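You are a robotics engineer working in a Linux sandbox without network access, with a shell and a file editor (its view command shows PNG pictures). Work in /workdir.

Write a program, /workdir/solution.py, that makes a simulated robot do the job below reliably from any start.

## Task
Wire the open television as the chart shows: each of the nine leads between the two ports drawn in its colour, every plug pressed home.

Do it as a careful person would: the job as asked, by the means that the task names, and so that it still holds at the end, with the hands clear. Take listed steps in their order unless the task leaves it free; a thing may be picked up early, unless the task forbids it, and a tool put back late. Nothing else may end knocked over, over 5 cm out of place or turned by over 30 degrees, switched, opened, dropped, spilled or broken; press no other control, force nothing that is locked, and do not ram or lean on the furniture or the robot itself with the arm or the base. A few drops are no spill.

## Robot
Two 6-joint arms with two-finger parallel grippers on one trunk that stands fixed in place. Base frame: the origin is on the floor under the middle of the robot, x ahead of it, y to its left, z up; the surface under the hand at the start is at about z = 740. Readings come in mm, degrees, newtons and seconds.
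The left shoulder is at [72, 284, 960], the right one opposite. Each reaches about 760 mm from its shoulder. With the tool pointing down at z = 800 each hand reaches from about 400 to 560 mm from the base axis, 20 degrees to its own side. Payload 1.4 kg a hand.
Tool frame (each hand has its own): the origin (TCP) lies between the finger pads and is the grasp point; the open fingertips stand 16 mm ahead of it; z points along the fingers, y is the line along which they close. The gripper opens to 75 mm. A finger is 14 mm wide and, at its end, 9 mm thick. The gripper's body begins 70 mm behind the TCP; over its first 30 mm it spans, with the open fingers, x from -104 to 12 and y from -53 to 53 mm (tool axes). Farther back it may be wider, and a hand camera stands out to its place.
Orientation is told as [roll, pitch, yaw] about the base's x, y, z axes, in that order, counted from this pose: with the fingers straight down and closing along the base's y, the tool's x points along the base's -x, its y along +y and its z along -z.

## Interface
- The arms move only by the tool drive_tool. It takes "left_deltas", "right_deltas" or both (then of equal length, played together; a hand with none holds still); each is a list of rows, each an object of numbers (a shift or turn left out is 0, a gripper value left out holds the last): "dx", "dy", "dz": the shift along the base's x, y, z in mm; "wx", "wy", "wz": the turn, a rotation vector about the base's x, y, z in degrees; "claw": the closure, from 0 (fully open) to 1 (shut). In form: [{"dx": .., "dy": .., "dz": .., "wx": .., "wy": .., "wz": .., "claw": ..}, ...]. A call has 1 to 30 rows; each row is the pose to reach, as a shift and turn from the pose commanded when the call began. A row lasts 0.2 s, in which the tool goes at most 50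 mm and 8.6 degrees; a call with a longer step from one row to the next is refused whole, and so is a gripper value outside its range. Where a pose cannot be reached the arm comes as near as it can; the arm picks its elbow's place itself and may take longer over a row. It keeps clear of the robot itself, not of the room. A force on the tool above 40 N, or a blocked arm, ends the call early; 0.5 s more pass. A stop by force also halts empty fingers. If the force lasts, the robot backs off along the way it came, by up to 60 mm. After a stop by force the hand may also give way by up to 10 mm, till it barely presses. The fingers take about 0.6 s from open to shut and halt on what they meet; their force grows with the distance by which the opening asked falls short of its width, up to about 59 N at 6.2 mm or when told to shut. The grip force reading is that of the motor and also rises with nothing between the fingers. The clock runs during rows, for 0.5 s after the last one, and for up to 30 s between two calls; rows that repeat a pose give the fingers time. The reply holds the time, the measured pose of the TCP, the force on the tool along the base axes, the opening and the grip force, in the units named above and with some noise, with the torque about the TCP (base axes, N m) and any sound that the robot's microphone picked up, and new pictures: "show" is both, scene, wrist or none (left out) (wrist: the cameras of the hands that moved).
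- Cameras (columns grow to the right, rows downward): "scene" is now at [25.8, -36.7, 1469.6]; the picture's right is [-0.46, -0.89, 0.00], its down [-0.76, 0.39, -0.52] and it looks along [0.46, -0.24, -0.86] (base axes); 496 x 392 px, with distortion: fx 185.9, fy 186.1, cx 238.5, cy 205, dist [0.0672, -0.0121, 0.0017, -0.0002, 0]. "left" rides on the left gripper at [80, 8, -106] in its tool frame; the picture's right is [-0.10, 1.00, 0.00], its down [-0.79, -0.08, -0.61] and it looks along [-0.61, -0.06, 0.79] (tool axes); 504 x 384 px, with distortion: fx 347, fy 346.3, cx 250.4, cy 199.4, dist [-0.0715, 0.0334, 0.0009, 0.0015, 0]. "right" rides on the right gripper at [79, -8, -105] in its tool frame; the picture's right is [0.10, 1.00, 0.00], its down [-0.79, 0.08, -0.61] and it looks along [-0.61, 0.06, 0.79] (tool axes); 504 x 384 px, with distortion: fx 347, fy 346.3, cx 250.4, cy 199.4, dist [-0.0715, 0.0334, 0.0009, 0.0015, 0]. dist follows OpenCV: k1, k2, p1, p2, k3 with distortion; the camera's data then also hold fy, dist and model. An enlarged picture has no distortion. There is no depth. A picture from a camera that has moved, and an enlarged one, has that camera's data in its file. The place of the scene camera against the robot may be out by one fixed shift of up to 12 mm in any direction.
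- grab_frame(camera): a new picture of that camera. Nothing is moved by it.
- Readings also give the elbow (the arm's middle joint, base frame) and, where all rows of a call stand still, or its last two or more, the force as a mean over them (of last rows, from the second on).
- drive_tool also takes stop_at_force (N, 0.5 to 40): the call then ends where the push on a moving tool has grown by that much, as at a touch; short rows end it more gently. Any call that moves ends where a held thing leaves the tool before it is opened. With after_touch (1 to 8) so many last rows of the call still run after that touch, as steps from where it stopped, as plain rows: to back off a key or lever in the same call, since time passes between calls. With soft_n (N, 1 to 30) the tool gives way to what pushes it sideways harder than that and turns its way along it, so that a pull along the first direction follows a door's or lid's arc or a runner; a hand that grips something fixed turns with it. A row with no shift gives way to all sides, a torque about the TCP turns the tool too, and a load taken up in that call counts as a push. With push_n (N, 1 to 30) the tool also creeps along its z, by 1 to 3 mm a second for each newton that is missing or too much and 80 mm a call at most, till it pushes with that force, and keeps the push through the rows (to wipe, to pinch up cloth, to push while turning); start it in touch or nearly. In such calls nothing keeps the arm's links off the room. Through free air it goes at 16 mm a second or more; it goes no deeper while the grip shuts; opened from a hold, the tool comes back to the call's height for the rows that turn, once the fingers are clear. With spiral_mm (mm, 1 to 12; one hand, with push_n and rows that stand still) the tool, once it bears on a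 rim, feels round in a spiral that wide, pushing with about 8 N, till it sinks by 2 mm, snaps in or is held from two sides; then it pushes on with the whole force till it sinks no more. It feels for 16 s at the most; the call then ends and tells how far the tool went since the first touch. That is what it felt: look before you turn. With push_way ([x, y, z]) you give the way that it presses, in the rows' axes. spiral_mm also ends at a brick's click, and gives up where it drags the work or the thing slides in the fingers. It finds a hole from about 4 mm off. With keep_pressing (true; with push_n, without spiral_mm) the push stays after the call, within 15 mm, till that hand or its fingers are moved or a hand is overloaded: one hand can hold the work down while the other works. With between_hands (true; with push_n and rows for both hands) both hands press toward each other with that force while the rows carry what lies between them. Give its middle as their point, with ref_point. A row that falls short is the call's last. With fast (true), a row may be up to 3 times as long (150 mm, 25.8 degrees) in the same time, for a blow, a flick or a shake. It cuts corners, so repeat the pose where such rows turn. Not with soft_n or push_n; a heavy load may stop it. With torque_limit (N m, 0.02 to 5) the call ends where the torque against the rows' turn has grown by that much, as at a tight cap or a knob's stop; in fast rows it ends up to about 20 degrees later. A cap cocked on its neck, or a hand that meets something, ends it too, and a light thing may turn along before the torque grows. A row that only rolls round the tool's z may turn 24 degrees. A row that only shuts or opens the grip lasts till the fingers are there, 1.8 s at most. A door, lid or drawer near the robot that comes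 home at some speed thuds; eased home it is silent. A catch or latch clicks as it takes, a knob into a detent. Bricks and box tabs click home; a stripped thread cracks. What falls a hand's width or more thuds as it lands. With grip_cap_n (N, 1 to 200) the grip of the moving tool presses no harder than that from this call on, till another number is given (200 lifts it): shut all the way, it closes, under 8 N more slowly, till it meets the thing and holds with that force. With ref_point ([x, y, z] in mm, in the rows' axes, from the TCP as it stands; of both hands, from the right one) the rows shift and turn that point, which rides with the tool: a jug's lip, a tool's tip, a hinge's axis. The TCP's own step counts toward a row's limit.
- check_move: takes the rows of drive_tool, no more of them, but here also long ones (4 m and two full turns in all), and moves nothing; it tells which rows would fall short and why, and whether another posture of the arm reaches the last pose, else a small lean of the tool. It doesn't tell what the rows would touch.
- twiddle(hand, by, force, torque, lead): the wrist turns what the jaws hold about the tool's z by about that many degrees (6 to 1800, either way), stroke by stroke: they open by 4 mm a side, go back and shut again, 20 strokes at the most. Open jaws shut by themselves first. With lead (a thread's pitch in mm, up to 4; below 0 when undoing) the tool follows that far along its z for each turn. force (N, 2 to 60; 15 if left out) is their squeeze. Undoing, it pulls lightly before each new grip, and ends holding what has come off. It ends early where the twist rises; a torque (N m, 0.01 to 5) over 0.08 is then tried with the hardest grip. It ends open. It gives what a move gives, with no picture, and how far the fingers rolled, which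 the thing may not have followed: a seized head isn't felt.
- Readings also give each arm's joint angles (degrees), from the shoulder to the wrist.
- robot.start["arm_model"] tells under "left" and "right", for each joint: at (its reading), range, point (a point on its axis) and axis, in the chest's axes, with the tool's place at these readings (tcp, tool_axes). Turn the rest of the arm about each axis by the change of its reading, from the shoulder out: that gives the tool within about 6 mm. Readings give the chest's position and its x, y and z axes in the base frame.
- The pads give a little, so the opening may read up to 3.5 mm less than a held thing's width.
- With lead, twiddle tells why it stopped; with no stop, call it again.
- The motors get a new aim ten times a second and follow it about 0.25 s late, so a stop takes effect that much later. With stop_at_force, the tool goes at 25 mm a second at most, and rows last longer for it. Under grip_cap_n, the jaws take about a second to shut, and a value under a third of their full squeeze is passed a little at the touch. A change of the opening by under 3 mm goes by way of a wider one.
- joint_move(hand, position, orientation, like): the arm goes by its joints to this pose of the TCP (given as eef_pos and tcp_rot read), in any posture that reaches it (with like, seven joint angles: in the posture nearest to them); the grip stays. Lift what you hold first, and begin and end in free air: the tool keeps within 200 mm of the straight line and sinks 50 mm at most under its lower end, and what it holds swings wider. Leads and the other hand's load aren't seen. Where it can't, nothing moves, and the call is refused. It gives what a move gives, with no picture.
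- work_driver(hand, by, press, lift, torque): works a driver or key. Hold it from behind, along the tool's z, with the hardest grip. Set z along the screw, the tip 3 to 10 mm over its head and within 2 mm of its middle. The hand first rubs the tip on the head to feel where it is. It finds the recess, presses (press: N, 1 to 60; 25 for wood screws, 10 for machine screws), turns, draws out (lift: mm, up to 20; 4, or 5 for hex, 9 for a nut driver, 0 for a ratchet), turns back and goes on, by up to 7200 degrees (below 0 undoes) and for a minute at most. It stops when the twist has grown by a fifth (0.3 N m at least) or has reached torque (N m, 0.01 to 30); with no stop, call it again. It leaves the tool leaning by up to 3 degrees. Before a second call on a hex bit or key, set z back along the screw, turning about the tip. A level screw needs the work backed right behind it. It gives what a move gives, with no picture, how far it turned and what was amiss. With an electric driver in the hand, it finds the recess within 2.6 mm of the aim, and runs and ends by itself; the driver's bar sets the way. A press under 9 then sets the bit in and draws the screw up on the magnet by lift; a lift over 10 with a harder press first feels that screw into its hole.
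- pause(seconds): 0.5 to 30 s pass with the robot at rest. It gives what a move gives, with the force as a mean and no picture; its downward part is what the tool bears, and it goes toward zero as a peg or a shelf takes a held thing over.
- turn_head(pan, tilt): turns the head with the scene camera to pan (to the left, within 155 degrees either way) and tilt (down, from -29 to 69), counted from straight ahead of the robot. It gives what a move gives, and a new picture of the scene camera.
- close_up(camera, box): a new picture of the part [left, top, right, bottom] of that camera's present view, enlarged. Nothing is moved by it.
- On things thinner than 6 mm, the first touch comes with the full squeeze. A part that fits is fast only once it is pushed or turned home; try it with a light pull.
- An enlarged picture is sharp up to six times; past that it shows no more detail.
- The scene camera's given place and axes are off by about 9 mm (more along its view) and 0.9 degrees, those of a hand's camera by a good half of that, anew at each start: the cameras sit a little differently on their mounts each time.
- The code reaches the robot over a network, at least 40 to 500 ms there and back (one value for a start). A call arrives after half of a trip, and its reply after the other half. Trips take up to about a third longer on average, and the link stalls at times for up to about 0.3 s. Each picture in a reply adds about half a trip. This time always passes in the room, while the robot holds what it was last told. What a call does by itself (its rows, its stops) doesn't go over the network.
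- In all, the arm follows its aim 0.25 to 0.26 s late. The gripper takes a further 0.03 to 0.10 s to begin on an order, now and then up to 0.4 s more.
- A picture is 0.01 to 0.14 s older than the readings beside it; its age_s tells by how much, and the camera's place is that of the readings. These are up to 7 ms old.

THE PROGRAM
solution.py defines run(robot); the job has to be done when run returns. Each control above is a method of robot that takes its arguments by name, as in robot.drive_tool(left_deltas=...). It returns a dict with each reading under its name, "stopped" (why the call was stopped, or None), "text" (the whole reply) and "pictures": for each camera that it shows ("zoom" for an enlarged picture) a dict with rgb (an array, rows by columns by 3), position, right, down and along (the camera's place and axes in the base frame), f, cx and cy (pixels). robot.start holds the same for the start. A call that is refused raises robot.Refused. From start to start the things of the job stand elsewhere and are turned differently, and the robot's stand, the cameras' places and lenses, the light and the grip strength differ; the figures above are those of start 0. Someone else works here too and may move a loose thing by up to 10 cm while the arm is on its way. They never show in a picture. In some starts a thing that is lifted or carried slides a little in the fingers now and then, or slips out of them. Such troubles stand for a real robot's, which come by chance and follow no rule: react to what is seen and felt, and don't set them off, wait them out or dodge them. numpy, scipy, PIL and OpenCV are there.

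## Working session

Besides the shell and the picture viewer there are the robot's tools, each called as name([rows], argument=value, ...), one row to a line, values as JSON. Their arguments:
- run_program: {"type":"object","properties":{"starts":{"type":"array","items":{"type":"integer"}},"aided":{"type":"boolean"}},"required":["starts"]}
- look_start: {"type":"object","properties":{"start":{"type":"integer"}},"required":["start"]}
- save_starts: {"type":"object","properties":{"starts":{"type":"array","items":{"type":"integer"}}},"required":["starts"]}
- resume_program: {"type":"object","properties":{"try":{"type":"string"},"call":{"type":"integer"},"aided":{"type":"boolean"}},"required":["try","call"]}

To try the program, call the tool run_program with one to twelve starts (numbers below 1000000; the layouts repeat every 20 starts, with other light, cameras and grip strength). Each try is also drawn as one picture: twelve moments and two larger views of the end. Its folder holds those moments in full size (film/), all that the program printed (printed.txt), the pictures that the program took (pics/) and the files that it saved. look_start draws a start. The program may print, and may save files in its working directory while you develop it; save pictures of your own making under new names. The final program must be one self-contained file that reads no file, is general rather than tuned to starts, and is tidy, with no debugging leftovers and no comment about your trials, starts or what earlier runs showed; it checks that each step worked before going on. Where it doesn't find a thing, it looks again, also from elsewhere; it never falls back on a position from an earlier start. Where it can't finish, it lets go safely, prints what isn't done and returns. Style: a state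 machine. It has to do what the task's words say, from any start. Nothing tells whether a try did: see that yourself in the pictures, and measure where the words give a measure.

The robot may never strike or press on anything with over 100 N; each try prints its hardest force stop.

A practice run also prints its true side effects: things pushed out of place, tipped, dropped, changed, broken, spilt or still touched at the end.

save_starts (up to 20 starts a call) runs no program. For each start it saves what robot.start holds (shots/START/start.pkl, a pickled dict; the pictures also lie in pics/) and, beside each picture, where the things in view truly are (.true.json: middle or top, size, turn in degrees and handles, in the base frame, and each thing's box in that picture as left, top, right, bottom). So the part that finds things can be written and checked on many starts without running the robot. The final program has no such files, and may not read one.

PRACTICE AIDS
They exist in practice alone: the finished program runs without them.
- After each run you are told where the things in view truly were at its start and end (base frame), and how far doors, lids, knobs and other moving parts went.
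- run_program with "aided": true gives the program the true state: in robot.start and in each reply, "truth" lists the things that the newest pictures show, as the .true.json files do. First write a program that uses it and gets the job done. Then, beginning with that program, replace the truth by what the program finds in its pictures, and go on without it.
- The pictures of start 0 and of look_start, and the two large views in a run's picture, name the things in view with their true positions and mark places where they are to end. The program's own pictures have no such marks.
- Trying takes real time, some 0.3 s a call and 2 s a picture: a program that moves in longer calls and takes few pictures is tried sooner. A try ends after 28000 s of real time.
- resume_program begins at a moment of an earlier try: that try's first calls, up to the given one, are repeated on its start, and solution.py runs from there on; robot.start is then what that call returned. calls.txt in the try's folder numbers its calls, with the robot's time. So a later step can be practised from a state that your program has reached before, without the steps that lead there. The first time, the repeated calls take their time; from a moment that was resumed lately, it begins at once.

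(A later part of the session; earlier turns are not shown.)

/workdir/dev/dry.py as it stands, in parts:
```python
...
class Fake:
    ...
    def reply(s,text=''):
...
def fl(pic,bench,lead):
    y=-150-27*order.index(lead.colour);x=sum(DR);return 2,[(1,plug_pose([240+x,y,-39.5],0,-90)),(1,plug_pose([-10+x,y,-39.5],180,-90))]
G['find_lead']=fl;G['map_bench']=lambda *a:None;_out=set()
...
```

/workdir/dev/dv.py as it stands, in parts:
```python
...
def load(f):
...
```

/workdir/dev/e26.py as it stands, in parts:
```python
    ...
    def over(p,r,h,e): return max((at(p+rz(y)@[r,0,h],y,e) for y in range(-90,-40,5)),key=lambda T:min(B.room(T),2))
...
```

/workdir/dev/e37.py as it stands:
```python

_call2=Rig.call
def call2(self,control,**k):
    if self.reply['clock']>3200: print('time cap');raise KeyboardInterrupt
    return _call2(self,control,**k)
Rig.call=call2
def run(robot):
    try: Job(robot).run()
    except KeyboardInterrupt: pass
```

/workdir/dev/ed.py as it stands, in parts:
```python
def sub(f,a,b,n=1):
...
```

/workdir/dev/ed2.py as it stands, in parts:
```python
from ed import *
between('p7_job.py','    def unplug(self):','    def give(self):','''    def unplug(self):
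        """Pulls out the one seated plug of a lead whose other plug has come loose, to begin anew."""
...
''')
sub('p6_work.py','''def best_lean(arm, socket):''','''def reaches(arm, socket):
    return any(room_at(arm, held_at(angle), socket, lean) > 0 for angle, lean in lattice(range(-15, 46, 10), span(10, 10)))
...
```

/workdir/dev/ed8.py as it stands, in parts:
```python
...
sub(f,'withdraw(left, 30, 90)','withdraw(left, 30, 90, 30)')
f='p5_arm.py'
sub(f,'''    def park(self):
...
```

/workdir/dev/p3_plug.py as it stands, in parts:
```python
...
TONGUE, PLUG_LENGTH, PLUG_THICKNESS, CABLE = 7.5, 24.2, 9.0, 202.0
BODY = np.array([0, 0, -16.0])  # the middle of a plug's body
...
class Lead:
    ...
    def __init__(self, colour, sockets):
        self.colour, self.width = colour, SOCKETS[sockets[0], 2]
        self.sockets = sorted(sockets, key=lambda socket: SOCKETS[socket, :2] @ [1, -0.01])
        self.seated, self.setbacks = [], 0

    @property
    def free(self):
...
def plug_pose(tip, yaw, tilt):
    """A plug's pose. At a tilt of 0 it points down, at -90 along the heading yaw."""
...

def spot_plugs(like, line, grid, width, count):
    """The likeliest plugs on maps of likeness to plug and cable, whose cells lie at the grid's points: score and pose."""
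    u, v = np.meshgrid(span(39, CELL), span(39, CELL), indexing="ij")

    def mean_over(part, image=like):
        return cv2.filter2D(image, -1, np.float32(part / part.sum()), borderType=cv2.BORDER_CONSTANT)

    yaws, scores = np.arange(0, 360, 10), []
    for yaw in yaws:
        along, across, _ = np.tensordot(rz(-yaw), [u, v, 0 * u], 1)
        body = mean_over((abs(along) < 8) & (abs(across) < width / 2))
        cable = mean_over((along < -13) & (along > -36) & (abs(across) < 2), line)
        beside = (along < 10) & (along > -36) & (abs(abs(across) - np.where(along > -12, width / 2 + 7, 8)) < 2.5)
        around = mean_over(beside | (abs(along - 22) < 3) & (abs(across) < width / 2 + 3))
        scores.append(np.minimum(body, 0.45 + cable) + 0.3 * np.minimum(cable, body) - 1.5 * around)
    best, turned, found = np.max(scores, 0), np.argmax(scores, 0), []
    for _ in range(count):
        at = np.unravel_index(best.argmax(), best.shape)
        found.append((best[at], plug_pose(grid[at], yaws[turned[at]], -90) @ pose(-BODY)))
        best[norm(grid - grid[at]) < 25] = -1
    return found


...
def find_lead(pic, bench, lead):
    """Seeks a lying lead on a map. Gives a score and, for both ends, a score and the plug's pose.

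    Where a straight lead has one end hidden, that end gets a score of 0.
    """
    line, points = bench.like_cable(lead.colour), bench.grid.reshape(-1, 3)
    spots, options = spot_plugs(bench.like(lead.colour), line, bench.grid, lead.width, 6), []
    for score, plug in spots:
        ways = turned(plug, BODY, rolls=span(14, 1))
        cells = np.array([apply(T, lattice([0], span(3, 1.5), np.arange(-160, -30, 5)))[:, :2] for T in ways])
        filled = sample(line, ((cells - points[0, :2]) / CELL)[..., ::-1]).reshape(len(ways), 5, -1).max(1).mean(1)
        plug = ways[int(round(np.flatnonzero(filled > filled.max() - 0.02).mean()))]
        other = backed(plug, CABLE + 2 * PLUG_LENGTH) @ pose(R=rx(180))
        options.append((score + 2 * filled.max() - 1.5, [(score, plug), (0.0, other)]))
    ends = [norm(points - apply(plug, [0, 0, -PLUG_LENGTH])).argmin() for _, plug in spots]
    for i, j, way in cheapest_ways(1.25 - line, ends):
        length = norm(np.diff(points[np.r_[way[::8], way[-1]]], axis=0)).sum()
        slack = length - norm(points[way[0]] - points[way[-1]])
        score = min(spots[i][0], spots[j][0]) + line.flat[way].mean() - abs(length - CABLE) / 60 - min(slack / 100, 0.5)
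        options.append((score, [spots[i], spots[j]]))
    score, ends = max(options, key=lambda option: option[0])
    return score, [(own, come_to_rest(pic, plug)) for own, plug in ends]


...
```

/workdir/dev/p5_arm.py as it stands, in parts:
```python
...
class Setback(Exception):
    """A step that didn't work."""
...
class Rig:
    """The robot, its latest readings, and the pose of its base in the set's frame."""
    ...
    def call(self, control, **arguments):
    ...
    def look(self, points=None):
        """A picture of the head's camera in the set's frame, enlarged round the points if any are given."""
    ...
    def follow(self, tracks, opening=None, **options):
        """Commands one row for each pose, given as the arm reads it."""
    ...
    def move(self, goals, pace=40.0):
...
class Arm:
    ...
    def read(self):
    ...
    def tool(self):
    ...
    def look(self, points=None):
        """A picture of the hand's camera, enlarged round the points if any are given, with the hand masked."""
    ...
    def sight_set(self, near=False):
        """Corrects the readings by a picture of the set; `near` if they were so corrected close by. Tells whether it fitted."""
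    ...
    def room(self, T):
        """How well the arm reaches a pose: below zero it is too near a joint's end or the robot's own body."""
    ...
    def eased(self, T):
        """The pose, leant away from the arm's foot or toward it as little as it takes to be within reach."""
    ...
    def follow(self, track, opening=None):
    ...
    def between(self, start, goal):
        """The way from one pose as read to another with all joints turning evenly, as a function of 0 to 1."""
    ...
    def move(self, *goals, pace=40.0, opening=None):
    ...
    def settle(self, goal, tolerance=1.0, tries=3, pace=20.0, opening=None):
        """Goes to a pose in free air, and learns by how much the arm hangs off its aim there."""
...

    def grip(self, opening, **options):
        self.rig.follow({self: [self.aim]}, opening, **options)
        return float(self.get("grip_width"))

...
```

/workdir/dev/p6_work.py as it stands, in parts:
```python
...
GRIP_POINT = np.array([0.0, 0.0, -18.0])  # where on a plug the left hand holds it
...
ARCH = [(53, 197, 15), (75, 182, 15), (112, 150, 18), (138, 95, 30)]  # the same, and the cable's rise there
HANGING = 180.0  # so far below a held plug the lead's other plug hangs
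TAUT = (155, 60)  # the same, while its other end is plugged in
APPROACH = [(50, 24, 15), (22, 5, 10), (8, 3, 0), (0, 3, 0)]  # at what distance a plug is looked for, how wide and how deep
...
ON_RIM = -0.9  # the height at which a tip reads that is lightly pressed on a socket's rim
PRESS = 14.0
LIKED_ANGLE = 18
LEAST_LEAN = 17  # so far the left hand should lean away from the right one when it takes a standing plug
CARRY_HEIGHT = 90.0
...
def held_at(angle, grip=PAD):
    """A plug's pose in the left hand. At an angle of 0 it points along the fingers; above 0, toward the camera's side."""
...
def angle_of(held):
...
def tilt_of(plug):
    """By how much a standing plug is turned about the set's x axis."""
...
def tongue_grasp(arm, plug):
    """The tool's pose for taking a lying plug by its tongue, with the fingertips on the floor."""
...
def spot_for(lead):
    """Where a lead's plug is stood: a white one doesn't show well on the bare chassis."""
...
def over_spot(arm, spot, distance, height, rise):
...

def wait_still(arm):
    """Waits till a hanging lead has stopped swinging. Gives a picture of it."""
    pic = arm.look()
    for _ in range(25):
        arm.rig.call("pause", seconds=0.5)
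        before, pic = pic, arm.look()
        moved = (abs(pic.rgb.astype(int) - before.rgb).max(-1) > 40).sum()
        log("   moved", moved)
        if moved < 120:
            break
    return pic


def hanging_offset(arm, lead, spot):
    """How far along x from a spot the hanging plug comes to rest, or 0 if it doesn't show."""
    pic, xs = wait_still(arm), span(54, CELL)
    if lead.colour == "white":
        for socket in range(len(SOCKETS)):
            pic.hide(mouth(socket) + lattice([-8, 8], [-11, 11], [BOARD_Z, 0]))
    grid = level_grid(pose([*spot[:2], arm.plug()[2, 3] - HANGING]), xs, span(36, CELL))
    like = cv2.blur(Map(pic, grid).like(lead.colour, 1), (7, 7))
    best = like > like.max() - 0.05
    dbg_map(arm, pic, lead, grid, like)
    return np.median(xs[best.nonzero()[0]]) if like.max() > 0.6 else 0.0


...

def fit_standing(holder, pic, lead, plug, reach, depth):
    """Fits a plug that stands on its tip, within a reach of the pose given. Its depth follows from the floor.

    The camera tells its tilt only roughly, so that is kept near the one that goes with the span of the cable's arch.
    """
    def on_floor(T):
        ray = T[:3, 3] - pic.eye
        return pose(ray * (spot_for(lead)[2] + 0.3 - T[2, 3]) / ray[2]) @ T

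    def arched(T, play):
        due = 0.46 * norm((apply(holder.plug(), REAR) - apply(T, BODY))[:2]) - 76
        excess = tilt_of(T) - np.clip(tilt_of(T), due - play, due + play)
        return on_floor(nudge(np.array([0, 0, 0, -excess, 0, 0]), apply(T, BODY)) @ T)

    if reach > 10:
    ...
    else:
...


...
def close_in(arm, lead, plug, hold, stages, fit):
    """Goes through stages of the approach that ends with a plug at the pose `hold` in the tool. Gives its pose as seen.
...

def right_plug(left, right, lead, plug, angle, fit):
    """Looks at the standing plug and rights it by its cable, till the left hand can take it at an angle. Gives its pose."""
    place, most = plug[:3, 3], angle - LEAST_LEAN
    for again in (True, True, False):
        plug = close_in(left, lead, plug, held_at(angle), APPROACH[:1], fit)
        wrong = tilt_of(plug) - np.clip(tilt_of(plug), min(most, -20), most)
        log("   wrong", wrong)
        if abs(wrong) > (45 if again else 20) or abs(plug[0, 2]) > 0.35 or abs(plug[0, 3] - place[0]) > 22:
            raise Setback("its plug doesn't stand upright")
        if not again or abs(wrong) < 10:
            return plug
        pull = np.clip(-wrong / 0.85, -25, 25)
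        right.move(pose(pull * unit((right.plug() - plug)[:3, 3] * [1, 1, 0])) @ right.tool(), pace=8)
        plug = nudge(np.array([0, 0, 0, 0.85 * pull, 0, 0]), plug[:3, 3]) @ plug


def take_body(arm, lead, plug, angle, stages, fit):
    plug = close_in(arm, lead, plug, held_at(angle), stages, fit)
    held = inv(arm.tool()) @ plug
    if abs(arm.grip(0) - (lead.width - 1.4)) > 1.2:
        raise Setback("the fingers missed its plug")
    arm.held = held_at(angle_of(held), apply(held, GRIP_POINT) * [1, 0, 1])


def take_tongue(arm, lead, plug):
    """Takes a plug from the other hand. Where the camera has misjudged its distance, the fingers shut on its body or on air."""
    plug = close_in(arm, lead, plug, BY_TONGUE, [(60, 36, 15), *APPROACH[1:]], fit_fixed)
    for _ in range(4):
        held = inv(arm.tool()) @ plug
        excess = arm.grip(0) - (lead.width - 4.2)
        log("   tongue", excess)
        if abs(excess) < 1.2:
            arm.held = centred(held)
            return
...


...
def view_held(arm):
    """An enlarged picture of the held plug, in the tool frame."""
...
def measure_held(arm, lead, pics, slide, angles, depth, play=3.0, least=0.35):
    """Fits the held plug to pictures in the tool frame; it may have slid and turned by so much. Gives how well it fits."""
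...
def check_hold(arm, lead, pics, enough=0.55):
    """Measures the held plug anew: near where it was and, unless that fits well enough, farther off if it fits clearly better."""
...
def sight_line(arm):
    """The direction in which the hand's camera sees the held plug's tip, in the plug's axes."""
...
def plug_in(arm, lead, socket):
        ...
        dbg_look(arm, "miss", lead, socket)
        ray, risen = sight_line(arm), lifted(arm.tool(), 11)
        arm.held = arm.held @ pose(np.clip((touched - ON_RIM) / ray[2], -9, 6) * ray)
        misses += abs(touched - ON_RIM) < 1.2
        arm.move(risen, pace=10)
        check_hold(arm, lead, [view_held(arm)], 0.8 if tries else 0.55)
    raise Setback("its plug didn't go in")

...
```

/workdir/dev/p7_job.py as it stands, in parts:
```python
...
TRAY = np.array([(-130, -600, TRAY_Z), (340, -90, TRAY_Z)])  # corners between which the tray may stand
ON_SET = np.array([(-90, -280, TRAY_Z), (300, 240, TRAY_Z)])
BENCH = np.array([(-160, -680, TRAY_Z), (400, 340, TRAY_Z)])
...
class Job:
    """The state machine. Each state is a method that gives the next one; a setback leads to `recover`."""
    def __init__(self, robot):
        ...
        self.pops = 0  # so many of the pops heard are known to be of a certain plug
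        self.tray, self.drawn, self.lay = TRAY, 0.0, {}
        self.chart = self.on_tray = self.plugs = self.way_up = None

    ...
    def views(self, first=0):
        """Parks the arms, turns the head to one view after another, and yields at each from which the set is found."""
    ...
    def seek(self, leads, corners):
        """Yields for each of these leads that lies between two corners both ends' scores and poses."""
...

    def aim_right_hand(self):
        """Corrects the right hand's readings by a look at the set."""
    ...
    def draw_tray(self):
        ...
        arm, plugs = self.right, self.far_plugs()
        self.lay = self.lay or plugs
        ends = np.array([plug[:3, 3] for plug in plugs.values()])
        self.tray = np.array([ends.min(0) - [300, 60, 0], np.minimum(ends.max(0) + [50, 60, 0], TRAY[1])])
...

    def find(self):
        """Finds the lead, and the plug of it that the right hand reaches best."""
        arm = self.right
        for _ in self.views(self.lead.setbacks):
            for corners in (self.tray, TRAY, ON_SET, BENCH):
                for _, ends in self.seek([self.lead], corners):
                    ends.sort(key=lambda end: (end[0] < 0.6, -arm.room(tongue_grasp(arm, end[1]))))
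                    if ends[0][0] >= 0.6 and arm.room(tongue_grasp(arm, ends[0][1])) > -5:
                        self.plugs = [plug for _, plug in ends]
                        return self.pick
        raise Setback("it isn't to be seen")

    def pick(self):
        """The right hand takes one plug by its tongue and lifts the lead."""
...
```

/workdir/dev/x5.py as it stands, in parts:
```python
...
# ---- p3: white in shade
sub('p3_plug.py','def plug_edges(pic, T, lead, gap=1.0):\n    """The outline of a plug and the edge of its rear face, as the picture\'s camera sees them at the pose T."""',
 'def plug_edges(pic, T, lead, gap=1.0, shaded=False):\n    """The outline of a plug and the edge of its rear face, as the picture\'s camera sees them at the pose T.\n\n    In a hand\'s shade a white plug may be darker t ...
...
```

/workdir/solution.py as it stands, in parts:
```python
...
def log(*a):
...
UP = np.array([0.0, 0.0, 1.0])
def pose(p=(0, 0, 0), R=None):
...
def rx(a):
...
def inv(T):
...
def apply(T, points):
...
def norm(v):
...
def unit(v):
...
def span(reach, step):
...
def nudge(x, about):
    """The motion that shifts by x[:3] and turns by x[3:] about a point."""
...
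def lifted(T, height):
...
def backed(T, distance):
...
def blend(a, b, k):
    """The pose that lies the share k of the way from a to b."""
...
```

View /workdir/dev/a.png

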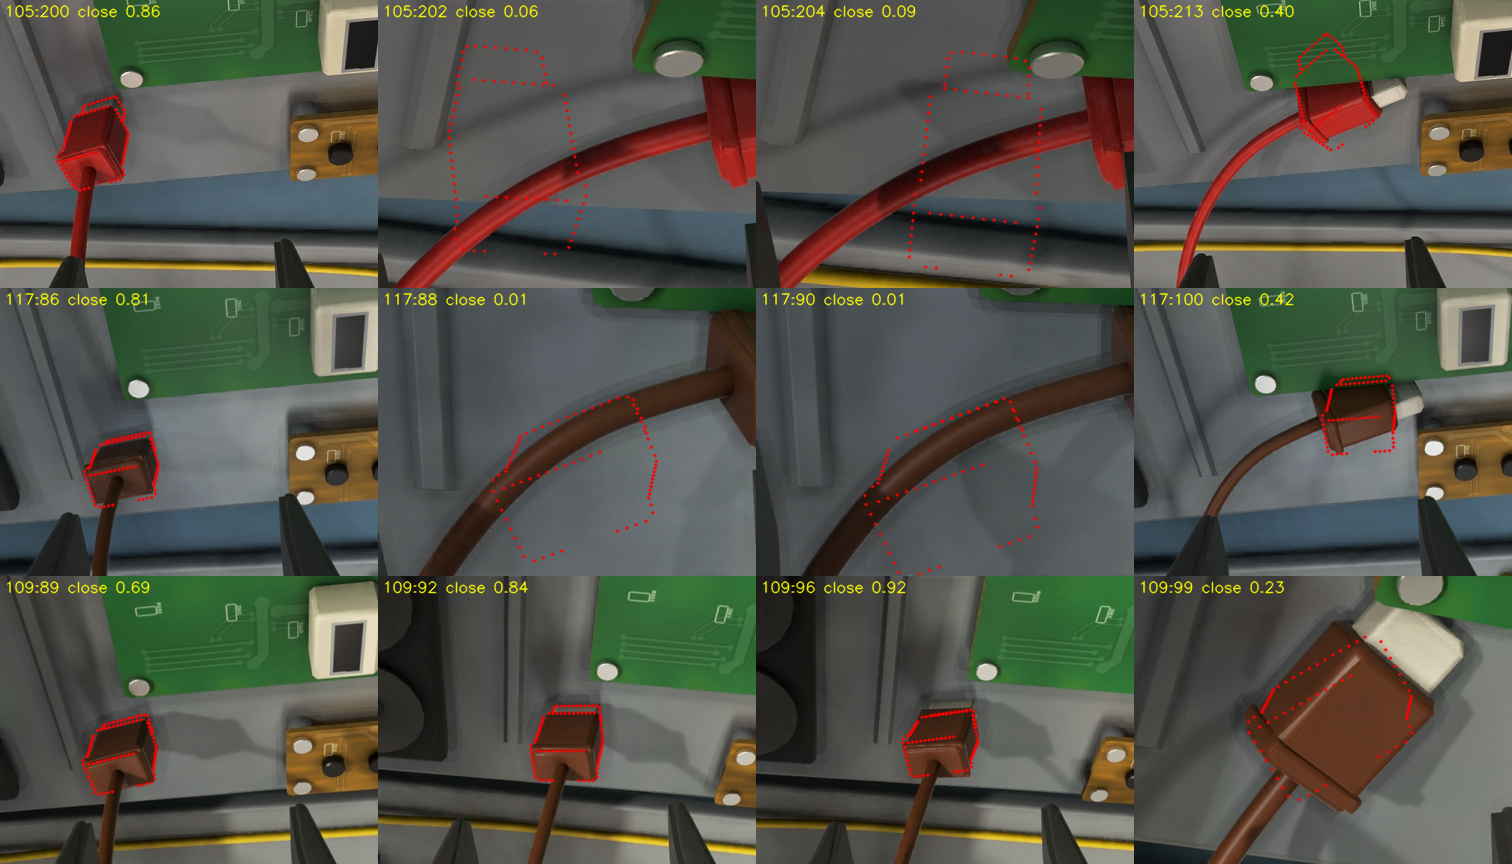

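```bash
cd /workdir/dev; cat > ed3.py <<'E'
from ed import *
between('p6_work.py','def wait_still(arm):','def fit_standing(','''def wait_still(arm):
    """Waits till a hanging lead has stopped swinging."""
    pic = arm.look()
    for _ in range(25):
        arm.rig.call("pause", seconds=0.5)
        before, pic = pic, arm.look()
        moved = (abs(pic.rgb.astype(int) - before.rgb).max(-1) > 40).sum()
        log("   moved", moved)
        if moved < 120:
            return


def stand_plug(arm, lead):
    """Lowers the hanging plug onto its spot and bends the cable aside in an arch, so that it stands on its tip."""
    spot = spot_for(lead) + [HANGS_ASIDE, 0, 0]
    arm.move(arm.eased(over_spot(arm, spot, 53, 260, 15)), pace=20)
    wait_still(arm)
    arm.sight_set()
    measure_held(arm, lead, [view_held(arm)], 2, span(40, 8), 1.0)
    arm.settle(over_spot(arm, spot, 53, 220, 15), 2, 2, 8)
    wait_still(arm)
    arm.move(*[over_spot(arm, spot, *step) for step in ARCH], pace=10)


''')
sub('p6_work.py',"HANGING = 180.0  # so far below a held plug the lead's other plug hangs\n","HANGS_ASIDE = 7.0  # so far the cable's twist carries a hanging plug toward the robot\n")
between('p6_work.py','def right_plug(','def take_tongue(','''def right_plug(left, right, lead, plug, angle, fit):
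    """Looks at the standing plug and rights it by its cable, till the left hand can take it at an angle. Gives its pose."""
    most = angle - LEAST_LEAN
    for again in (True, True, False):
        plug = close_in(left, lead, plug, held_at(angle), APPROACH[:1], fit)
        wrong = tilt_of(plug) - np.clip(tilt_of(plug), min(most, -20), most)
        log("   wrong", wrong)
        if abs(wrong) > (45 if again else 20) or abs(plug[0, 2]) > 0.35 or not -30 < plug[0, 3] - spot_for(lead)[0] < 20:
            raise Setback("its plug doesn't stand upright")
        step_over(left, backed(plug @ inv(held_at(angle)), APPROACH[0][0]))
        if not again or abs(wrong) < 10:
            return plug
        pull = np.clip(-wrong / 0.85, -25, 25)
        right.move(pose(pull * unit((right.plug() - plug)[:3, 3] * [1, 1, 0])) @ right.tool(), pace=8)
        plug = nudge(np.array([0, 0, 0, 0.85 * pull, 0, 0]), plug[:3, 3]) @ plug


def step_over(arm, goal):
    """Where a pose lies so far to the side that a finger would sweep the cable along, goes there in an arc."""
    if abs((inv(goal) @ arm.tool())[1, 3]) > 7:
        arm.move(backed(arm.tool(), 25), backed(goal, 25), goal, pace=15)


def take_body(arm, lead, plug, angle, stages, fit):
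    plug = close_in(arm, lead, plug, held_at(angle), stages, fit)
    held = inv(arm.tool()) @ plug
    arm.grip(0, GENTLE)
    if abs(arm.grip(0) - (lead.width - 1.4)) > 1.2:
        raise Setback("the fingers missed its plug")
    arm.held = held_at(angle_of(held), apply(held, GRIP_POINT) * [1, 0, 1])


''')
sub('p6_work.py',"PRESS = 14.0\n","PRESS = 14.0\nGENTLE = 20.0  # the force with which the fingers first close on a plug's body\n")
sub('p6_work.py','''        ray, risen = sight_line(arm), lifted(arm.tool(), 11)
''','''        ray, low, views = sight_line(arm), arm.tool(), []
''')
sub('p6_work.py','''        arm.move(risen, pace=10)
        check_hold(arm, lead, [view_held(arm)], 0.8 if tries else 0.55)
''','''        for height in (11, 24):
            arm.move(lifted(low, height), pace=10)
            views.append(view_held(arm))
        check_hold(arm, lead, views, 0.8 if tries else 0.55)
''')
sub('p5_arm.py','''    def grip(self, opening, **options):
        self.rig.follow({self: [self.aim]}, opening, **options)
''','''    def grip(self, opening, force=200):
        self.rig.follow({self: [self.aim]}, opening, grip_cap_n=force)
''')
sub('p3_plug.py','''        other = backed(plug, CABLE + 2 * PLUG_LENGTH) @ pose(R=rx(180))
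        options.append((score + 2 * filled.max() - 1.5, [(score, plug), (0.0, other)]))
''','''        options.append((score + 2 * filled.max() - 1.5, [(score, plug), (0.0, other_end(plug))]))
''')
sub('p3_plug.py','''def spot_plugs(''','''def other_end(plug):
    """The other plug of a lead that lies straight."""
    return backed(plug, CABLE + 2 * PLUG_LENGTH) @ pose(R=rx(180))


def gaps_in(row):
    """The empty places in a row of evenly spaced poses that lie along their y axes, and one beyond each of its ends."""
    row = sorted(row, key=lambda T: T[1, 3])
    distances = norm(np.diff([T[:3, 3] for T in row], axis=0))
    pitch = np.percentile(distances, 30)
    counts = np.round(distances / pitch).astype(int)
    gaps = [blend(a, b, k / count) for a, b, count in zip(row, row[1:], counts) for k in range(1, count)]
    return gaps + [row[0] @ pose([0, -pitch, 0]), row[-1] @ pose([0, pitch, 0])]


def spot_plugs(''')
sub('p3_plug.py',"        self.seated, self.setbacks = [], 0\n","        self.seated, self.setbacks = [], 0\n        self.sought = []  # the places at which a hand went for it\n")
sub('p7_job.py',"        self.tray, self.drawn, self.lay = TRAY, 0.0, {}\n","        self.tray, self.drawn = TRAY, 0.0\n        self.lay, self.row = {}, {}  # where the leads lay at first, and after the tray was drawn\n")
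sub('p7_job.py',"        self.lay = self.lay or plugs\n","        self.lay, self.row = self.lay or plugs, plugs\n")
between('p7_job.py','    def find(self):','    def pick(self):','''    def find(self):
        """Finds the lead, and the plug of it that the right hand reaches best. A place that has failed too often is passed over."""
        arm, lead = self.right, self.lead
        for ends in self.sightings(lead):
            (score, plug), (_, other) = sorted(ends, key=lambda end: (end[0] < 0.6, -arm.room(tongue_grasp(arm, end[1]))))
            tries = sum(norm(plug[:3, 3] - place) < 20 for place in lead.sought)
            if score >= 0.6 and arm.room(tongue_grasp(arm, plug)) > -5 and 2 * tries <= lead.setbacks + 1:
                lead.sought.append(plug[:3, 3])
                self.plugs = plug, other
                return self.pick
        raise Setback("it isn't to be seen")

''')
sub('p7_job.py','''    def aim_right_hand(self):''','''    def sightings(self, lead):
        """Yields the ends of a lead wherever it may lie: seen on the tray, in a gap between the others, or seen farther off."""
        for _ in self.views(lead.setbacks):
            yield from (ends for _, ends in self.seek([lead], self.tray))
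        if self.row and lead not in self.row:
            for place in gaps_in(self.row.values()):
                plug = place @ plug_pose(PLUG_THICKNESS / 2 * UP, 0, -90) @ pose(-BODY)
                log("gap", plug[:3, 3])
                yield [(1.0, plug), (0.0, other_end(plug))]
        for _ in self.views(lead.setbacks):
            for corners in (TRAY, ON_SET, BENCH):
                yield from (ends for _, ends in self.seek([lead], corners))

    def aim_right_hand(self):''')
E
python ed3.py; grep -n "\.grip(" p*.py | cut -c1-150
python - <<'E'
s=open('/workdir/dev/dry.py').read()
s=s.replace("    y=-150-27*order","    if lead.colour=='white': return 0.3,[]\n    y=-150-27*order")
open('/workdir/dev/dry.py','w').write(s)
E
cat > e39.py <<'E'

def ONLY(seed):
    return [('pink','white'),('brown','white'),('white','green'),('brown','white'),('white','yellow')][seed//3%5]
_call2=Rig.call
def call2(self,control,**k):
    if self.reply['clock']>600: print('time cap');raise KeyboardInterrupt
    return _call2(self,control,**k)
Rig.call=call2
def run(robot):
    try: Job(robot).run()
    except KeyboardInterrupt: pass
E
./mk.sh e37.py; python dry.py ../solution.py 9 2>&1 | tail -4; ./mk.sh e39.py; python - <<'E'
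import pickle
for s in (102,113,453,451,439,424,449,420,419,418,444,409,417,437,429):
    seed=int(pickle.load(open(f'/workdir/shots/{s}/start.pkl','rb'))['pictures']['scene']['rgb'].astype(int).sum())
    print(s,seed//3%5,round(seed/496/392/3),end=' | ')
E
```

```text
p6_work.py:93:    if abs(arm.grip(0) - (lead.width - 4.2)) > 1.5:
p6_work.py:234:    arm.grip(0, GENTLE)
p6_work.py:235:    if abs(arm.grip(0) - (lead.width - 1.4)) > 1.2:
p6_work.py:245:        excess = arm.grip(0) - (lead.width - 4.2)
p6_work.py:250:        arm.grip(lead.width + 22)
p6_work.py:399:    arm.grip(min(arm.get("grip_width") + opening, OPENING))
p7_job.py:295:        right.grip(40)
All leads are wired.
1397 {} {'survey': [5, 99, 262], 'draw_tray': [7, 99, 358], 'pick': [8, 92, 358], 'stand': [6, 78, 381], 'take': [9, 55, 34], 'carry': [10, 22, -24], 'insert': [14, 22, 52], 'hand_over': [11, 28, -31], 'carry_on': [7, 41, -31], 'choose': [8, 70, 255], 'return_tray': [7, 99, 358]}
102 2 212 | 113 4 138 | 453 1 105 | 451 0 127 | 439 1 131 | 424 1 116 | 449 1 147 | 420 2 126 | 419 1 109 | 418 3 125 | 444 3 128 | 409 0 112 | 417 3 106 | 437 4 113 | 429 4 107 | 
```

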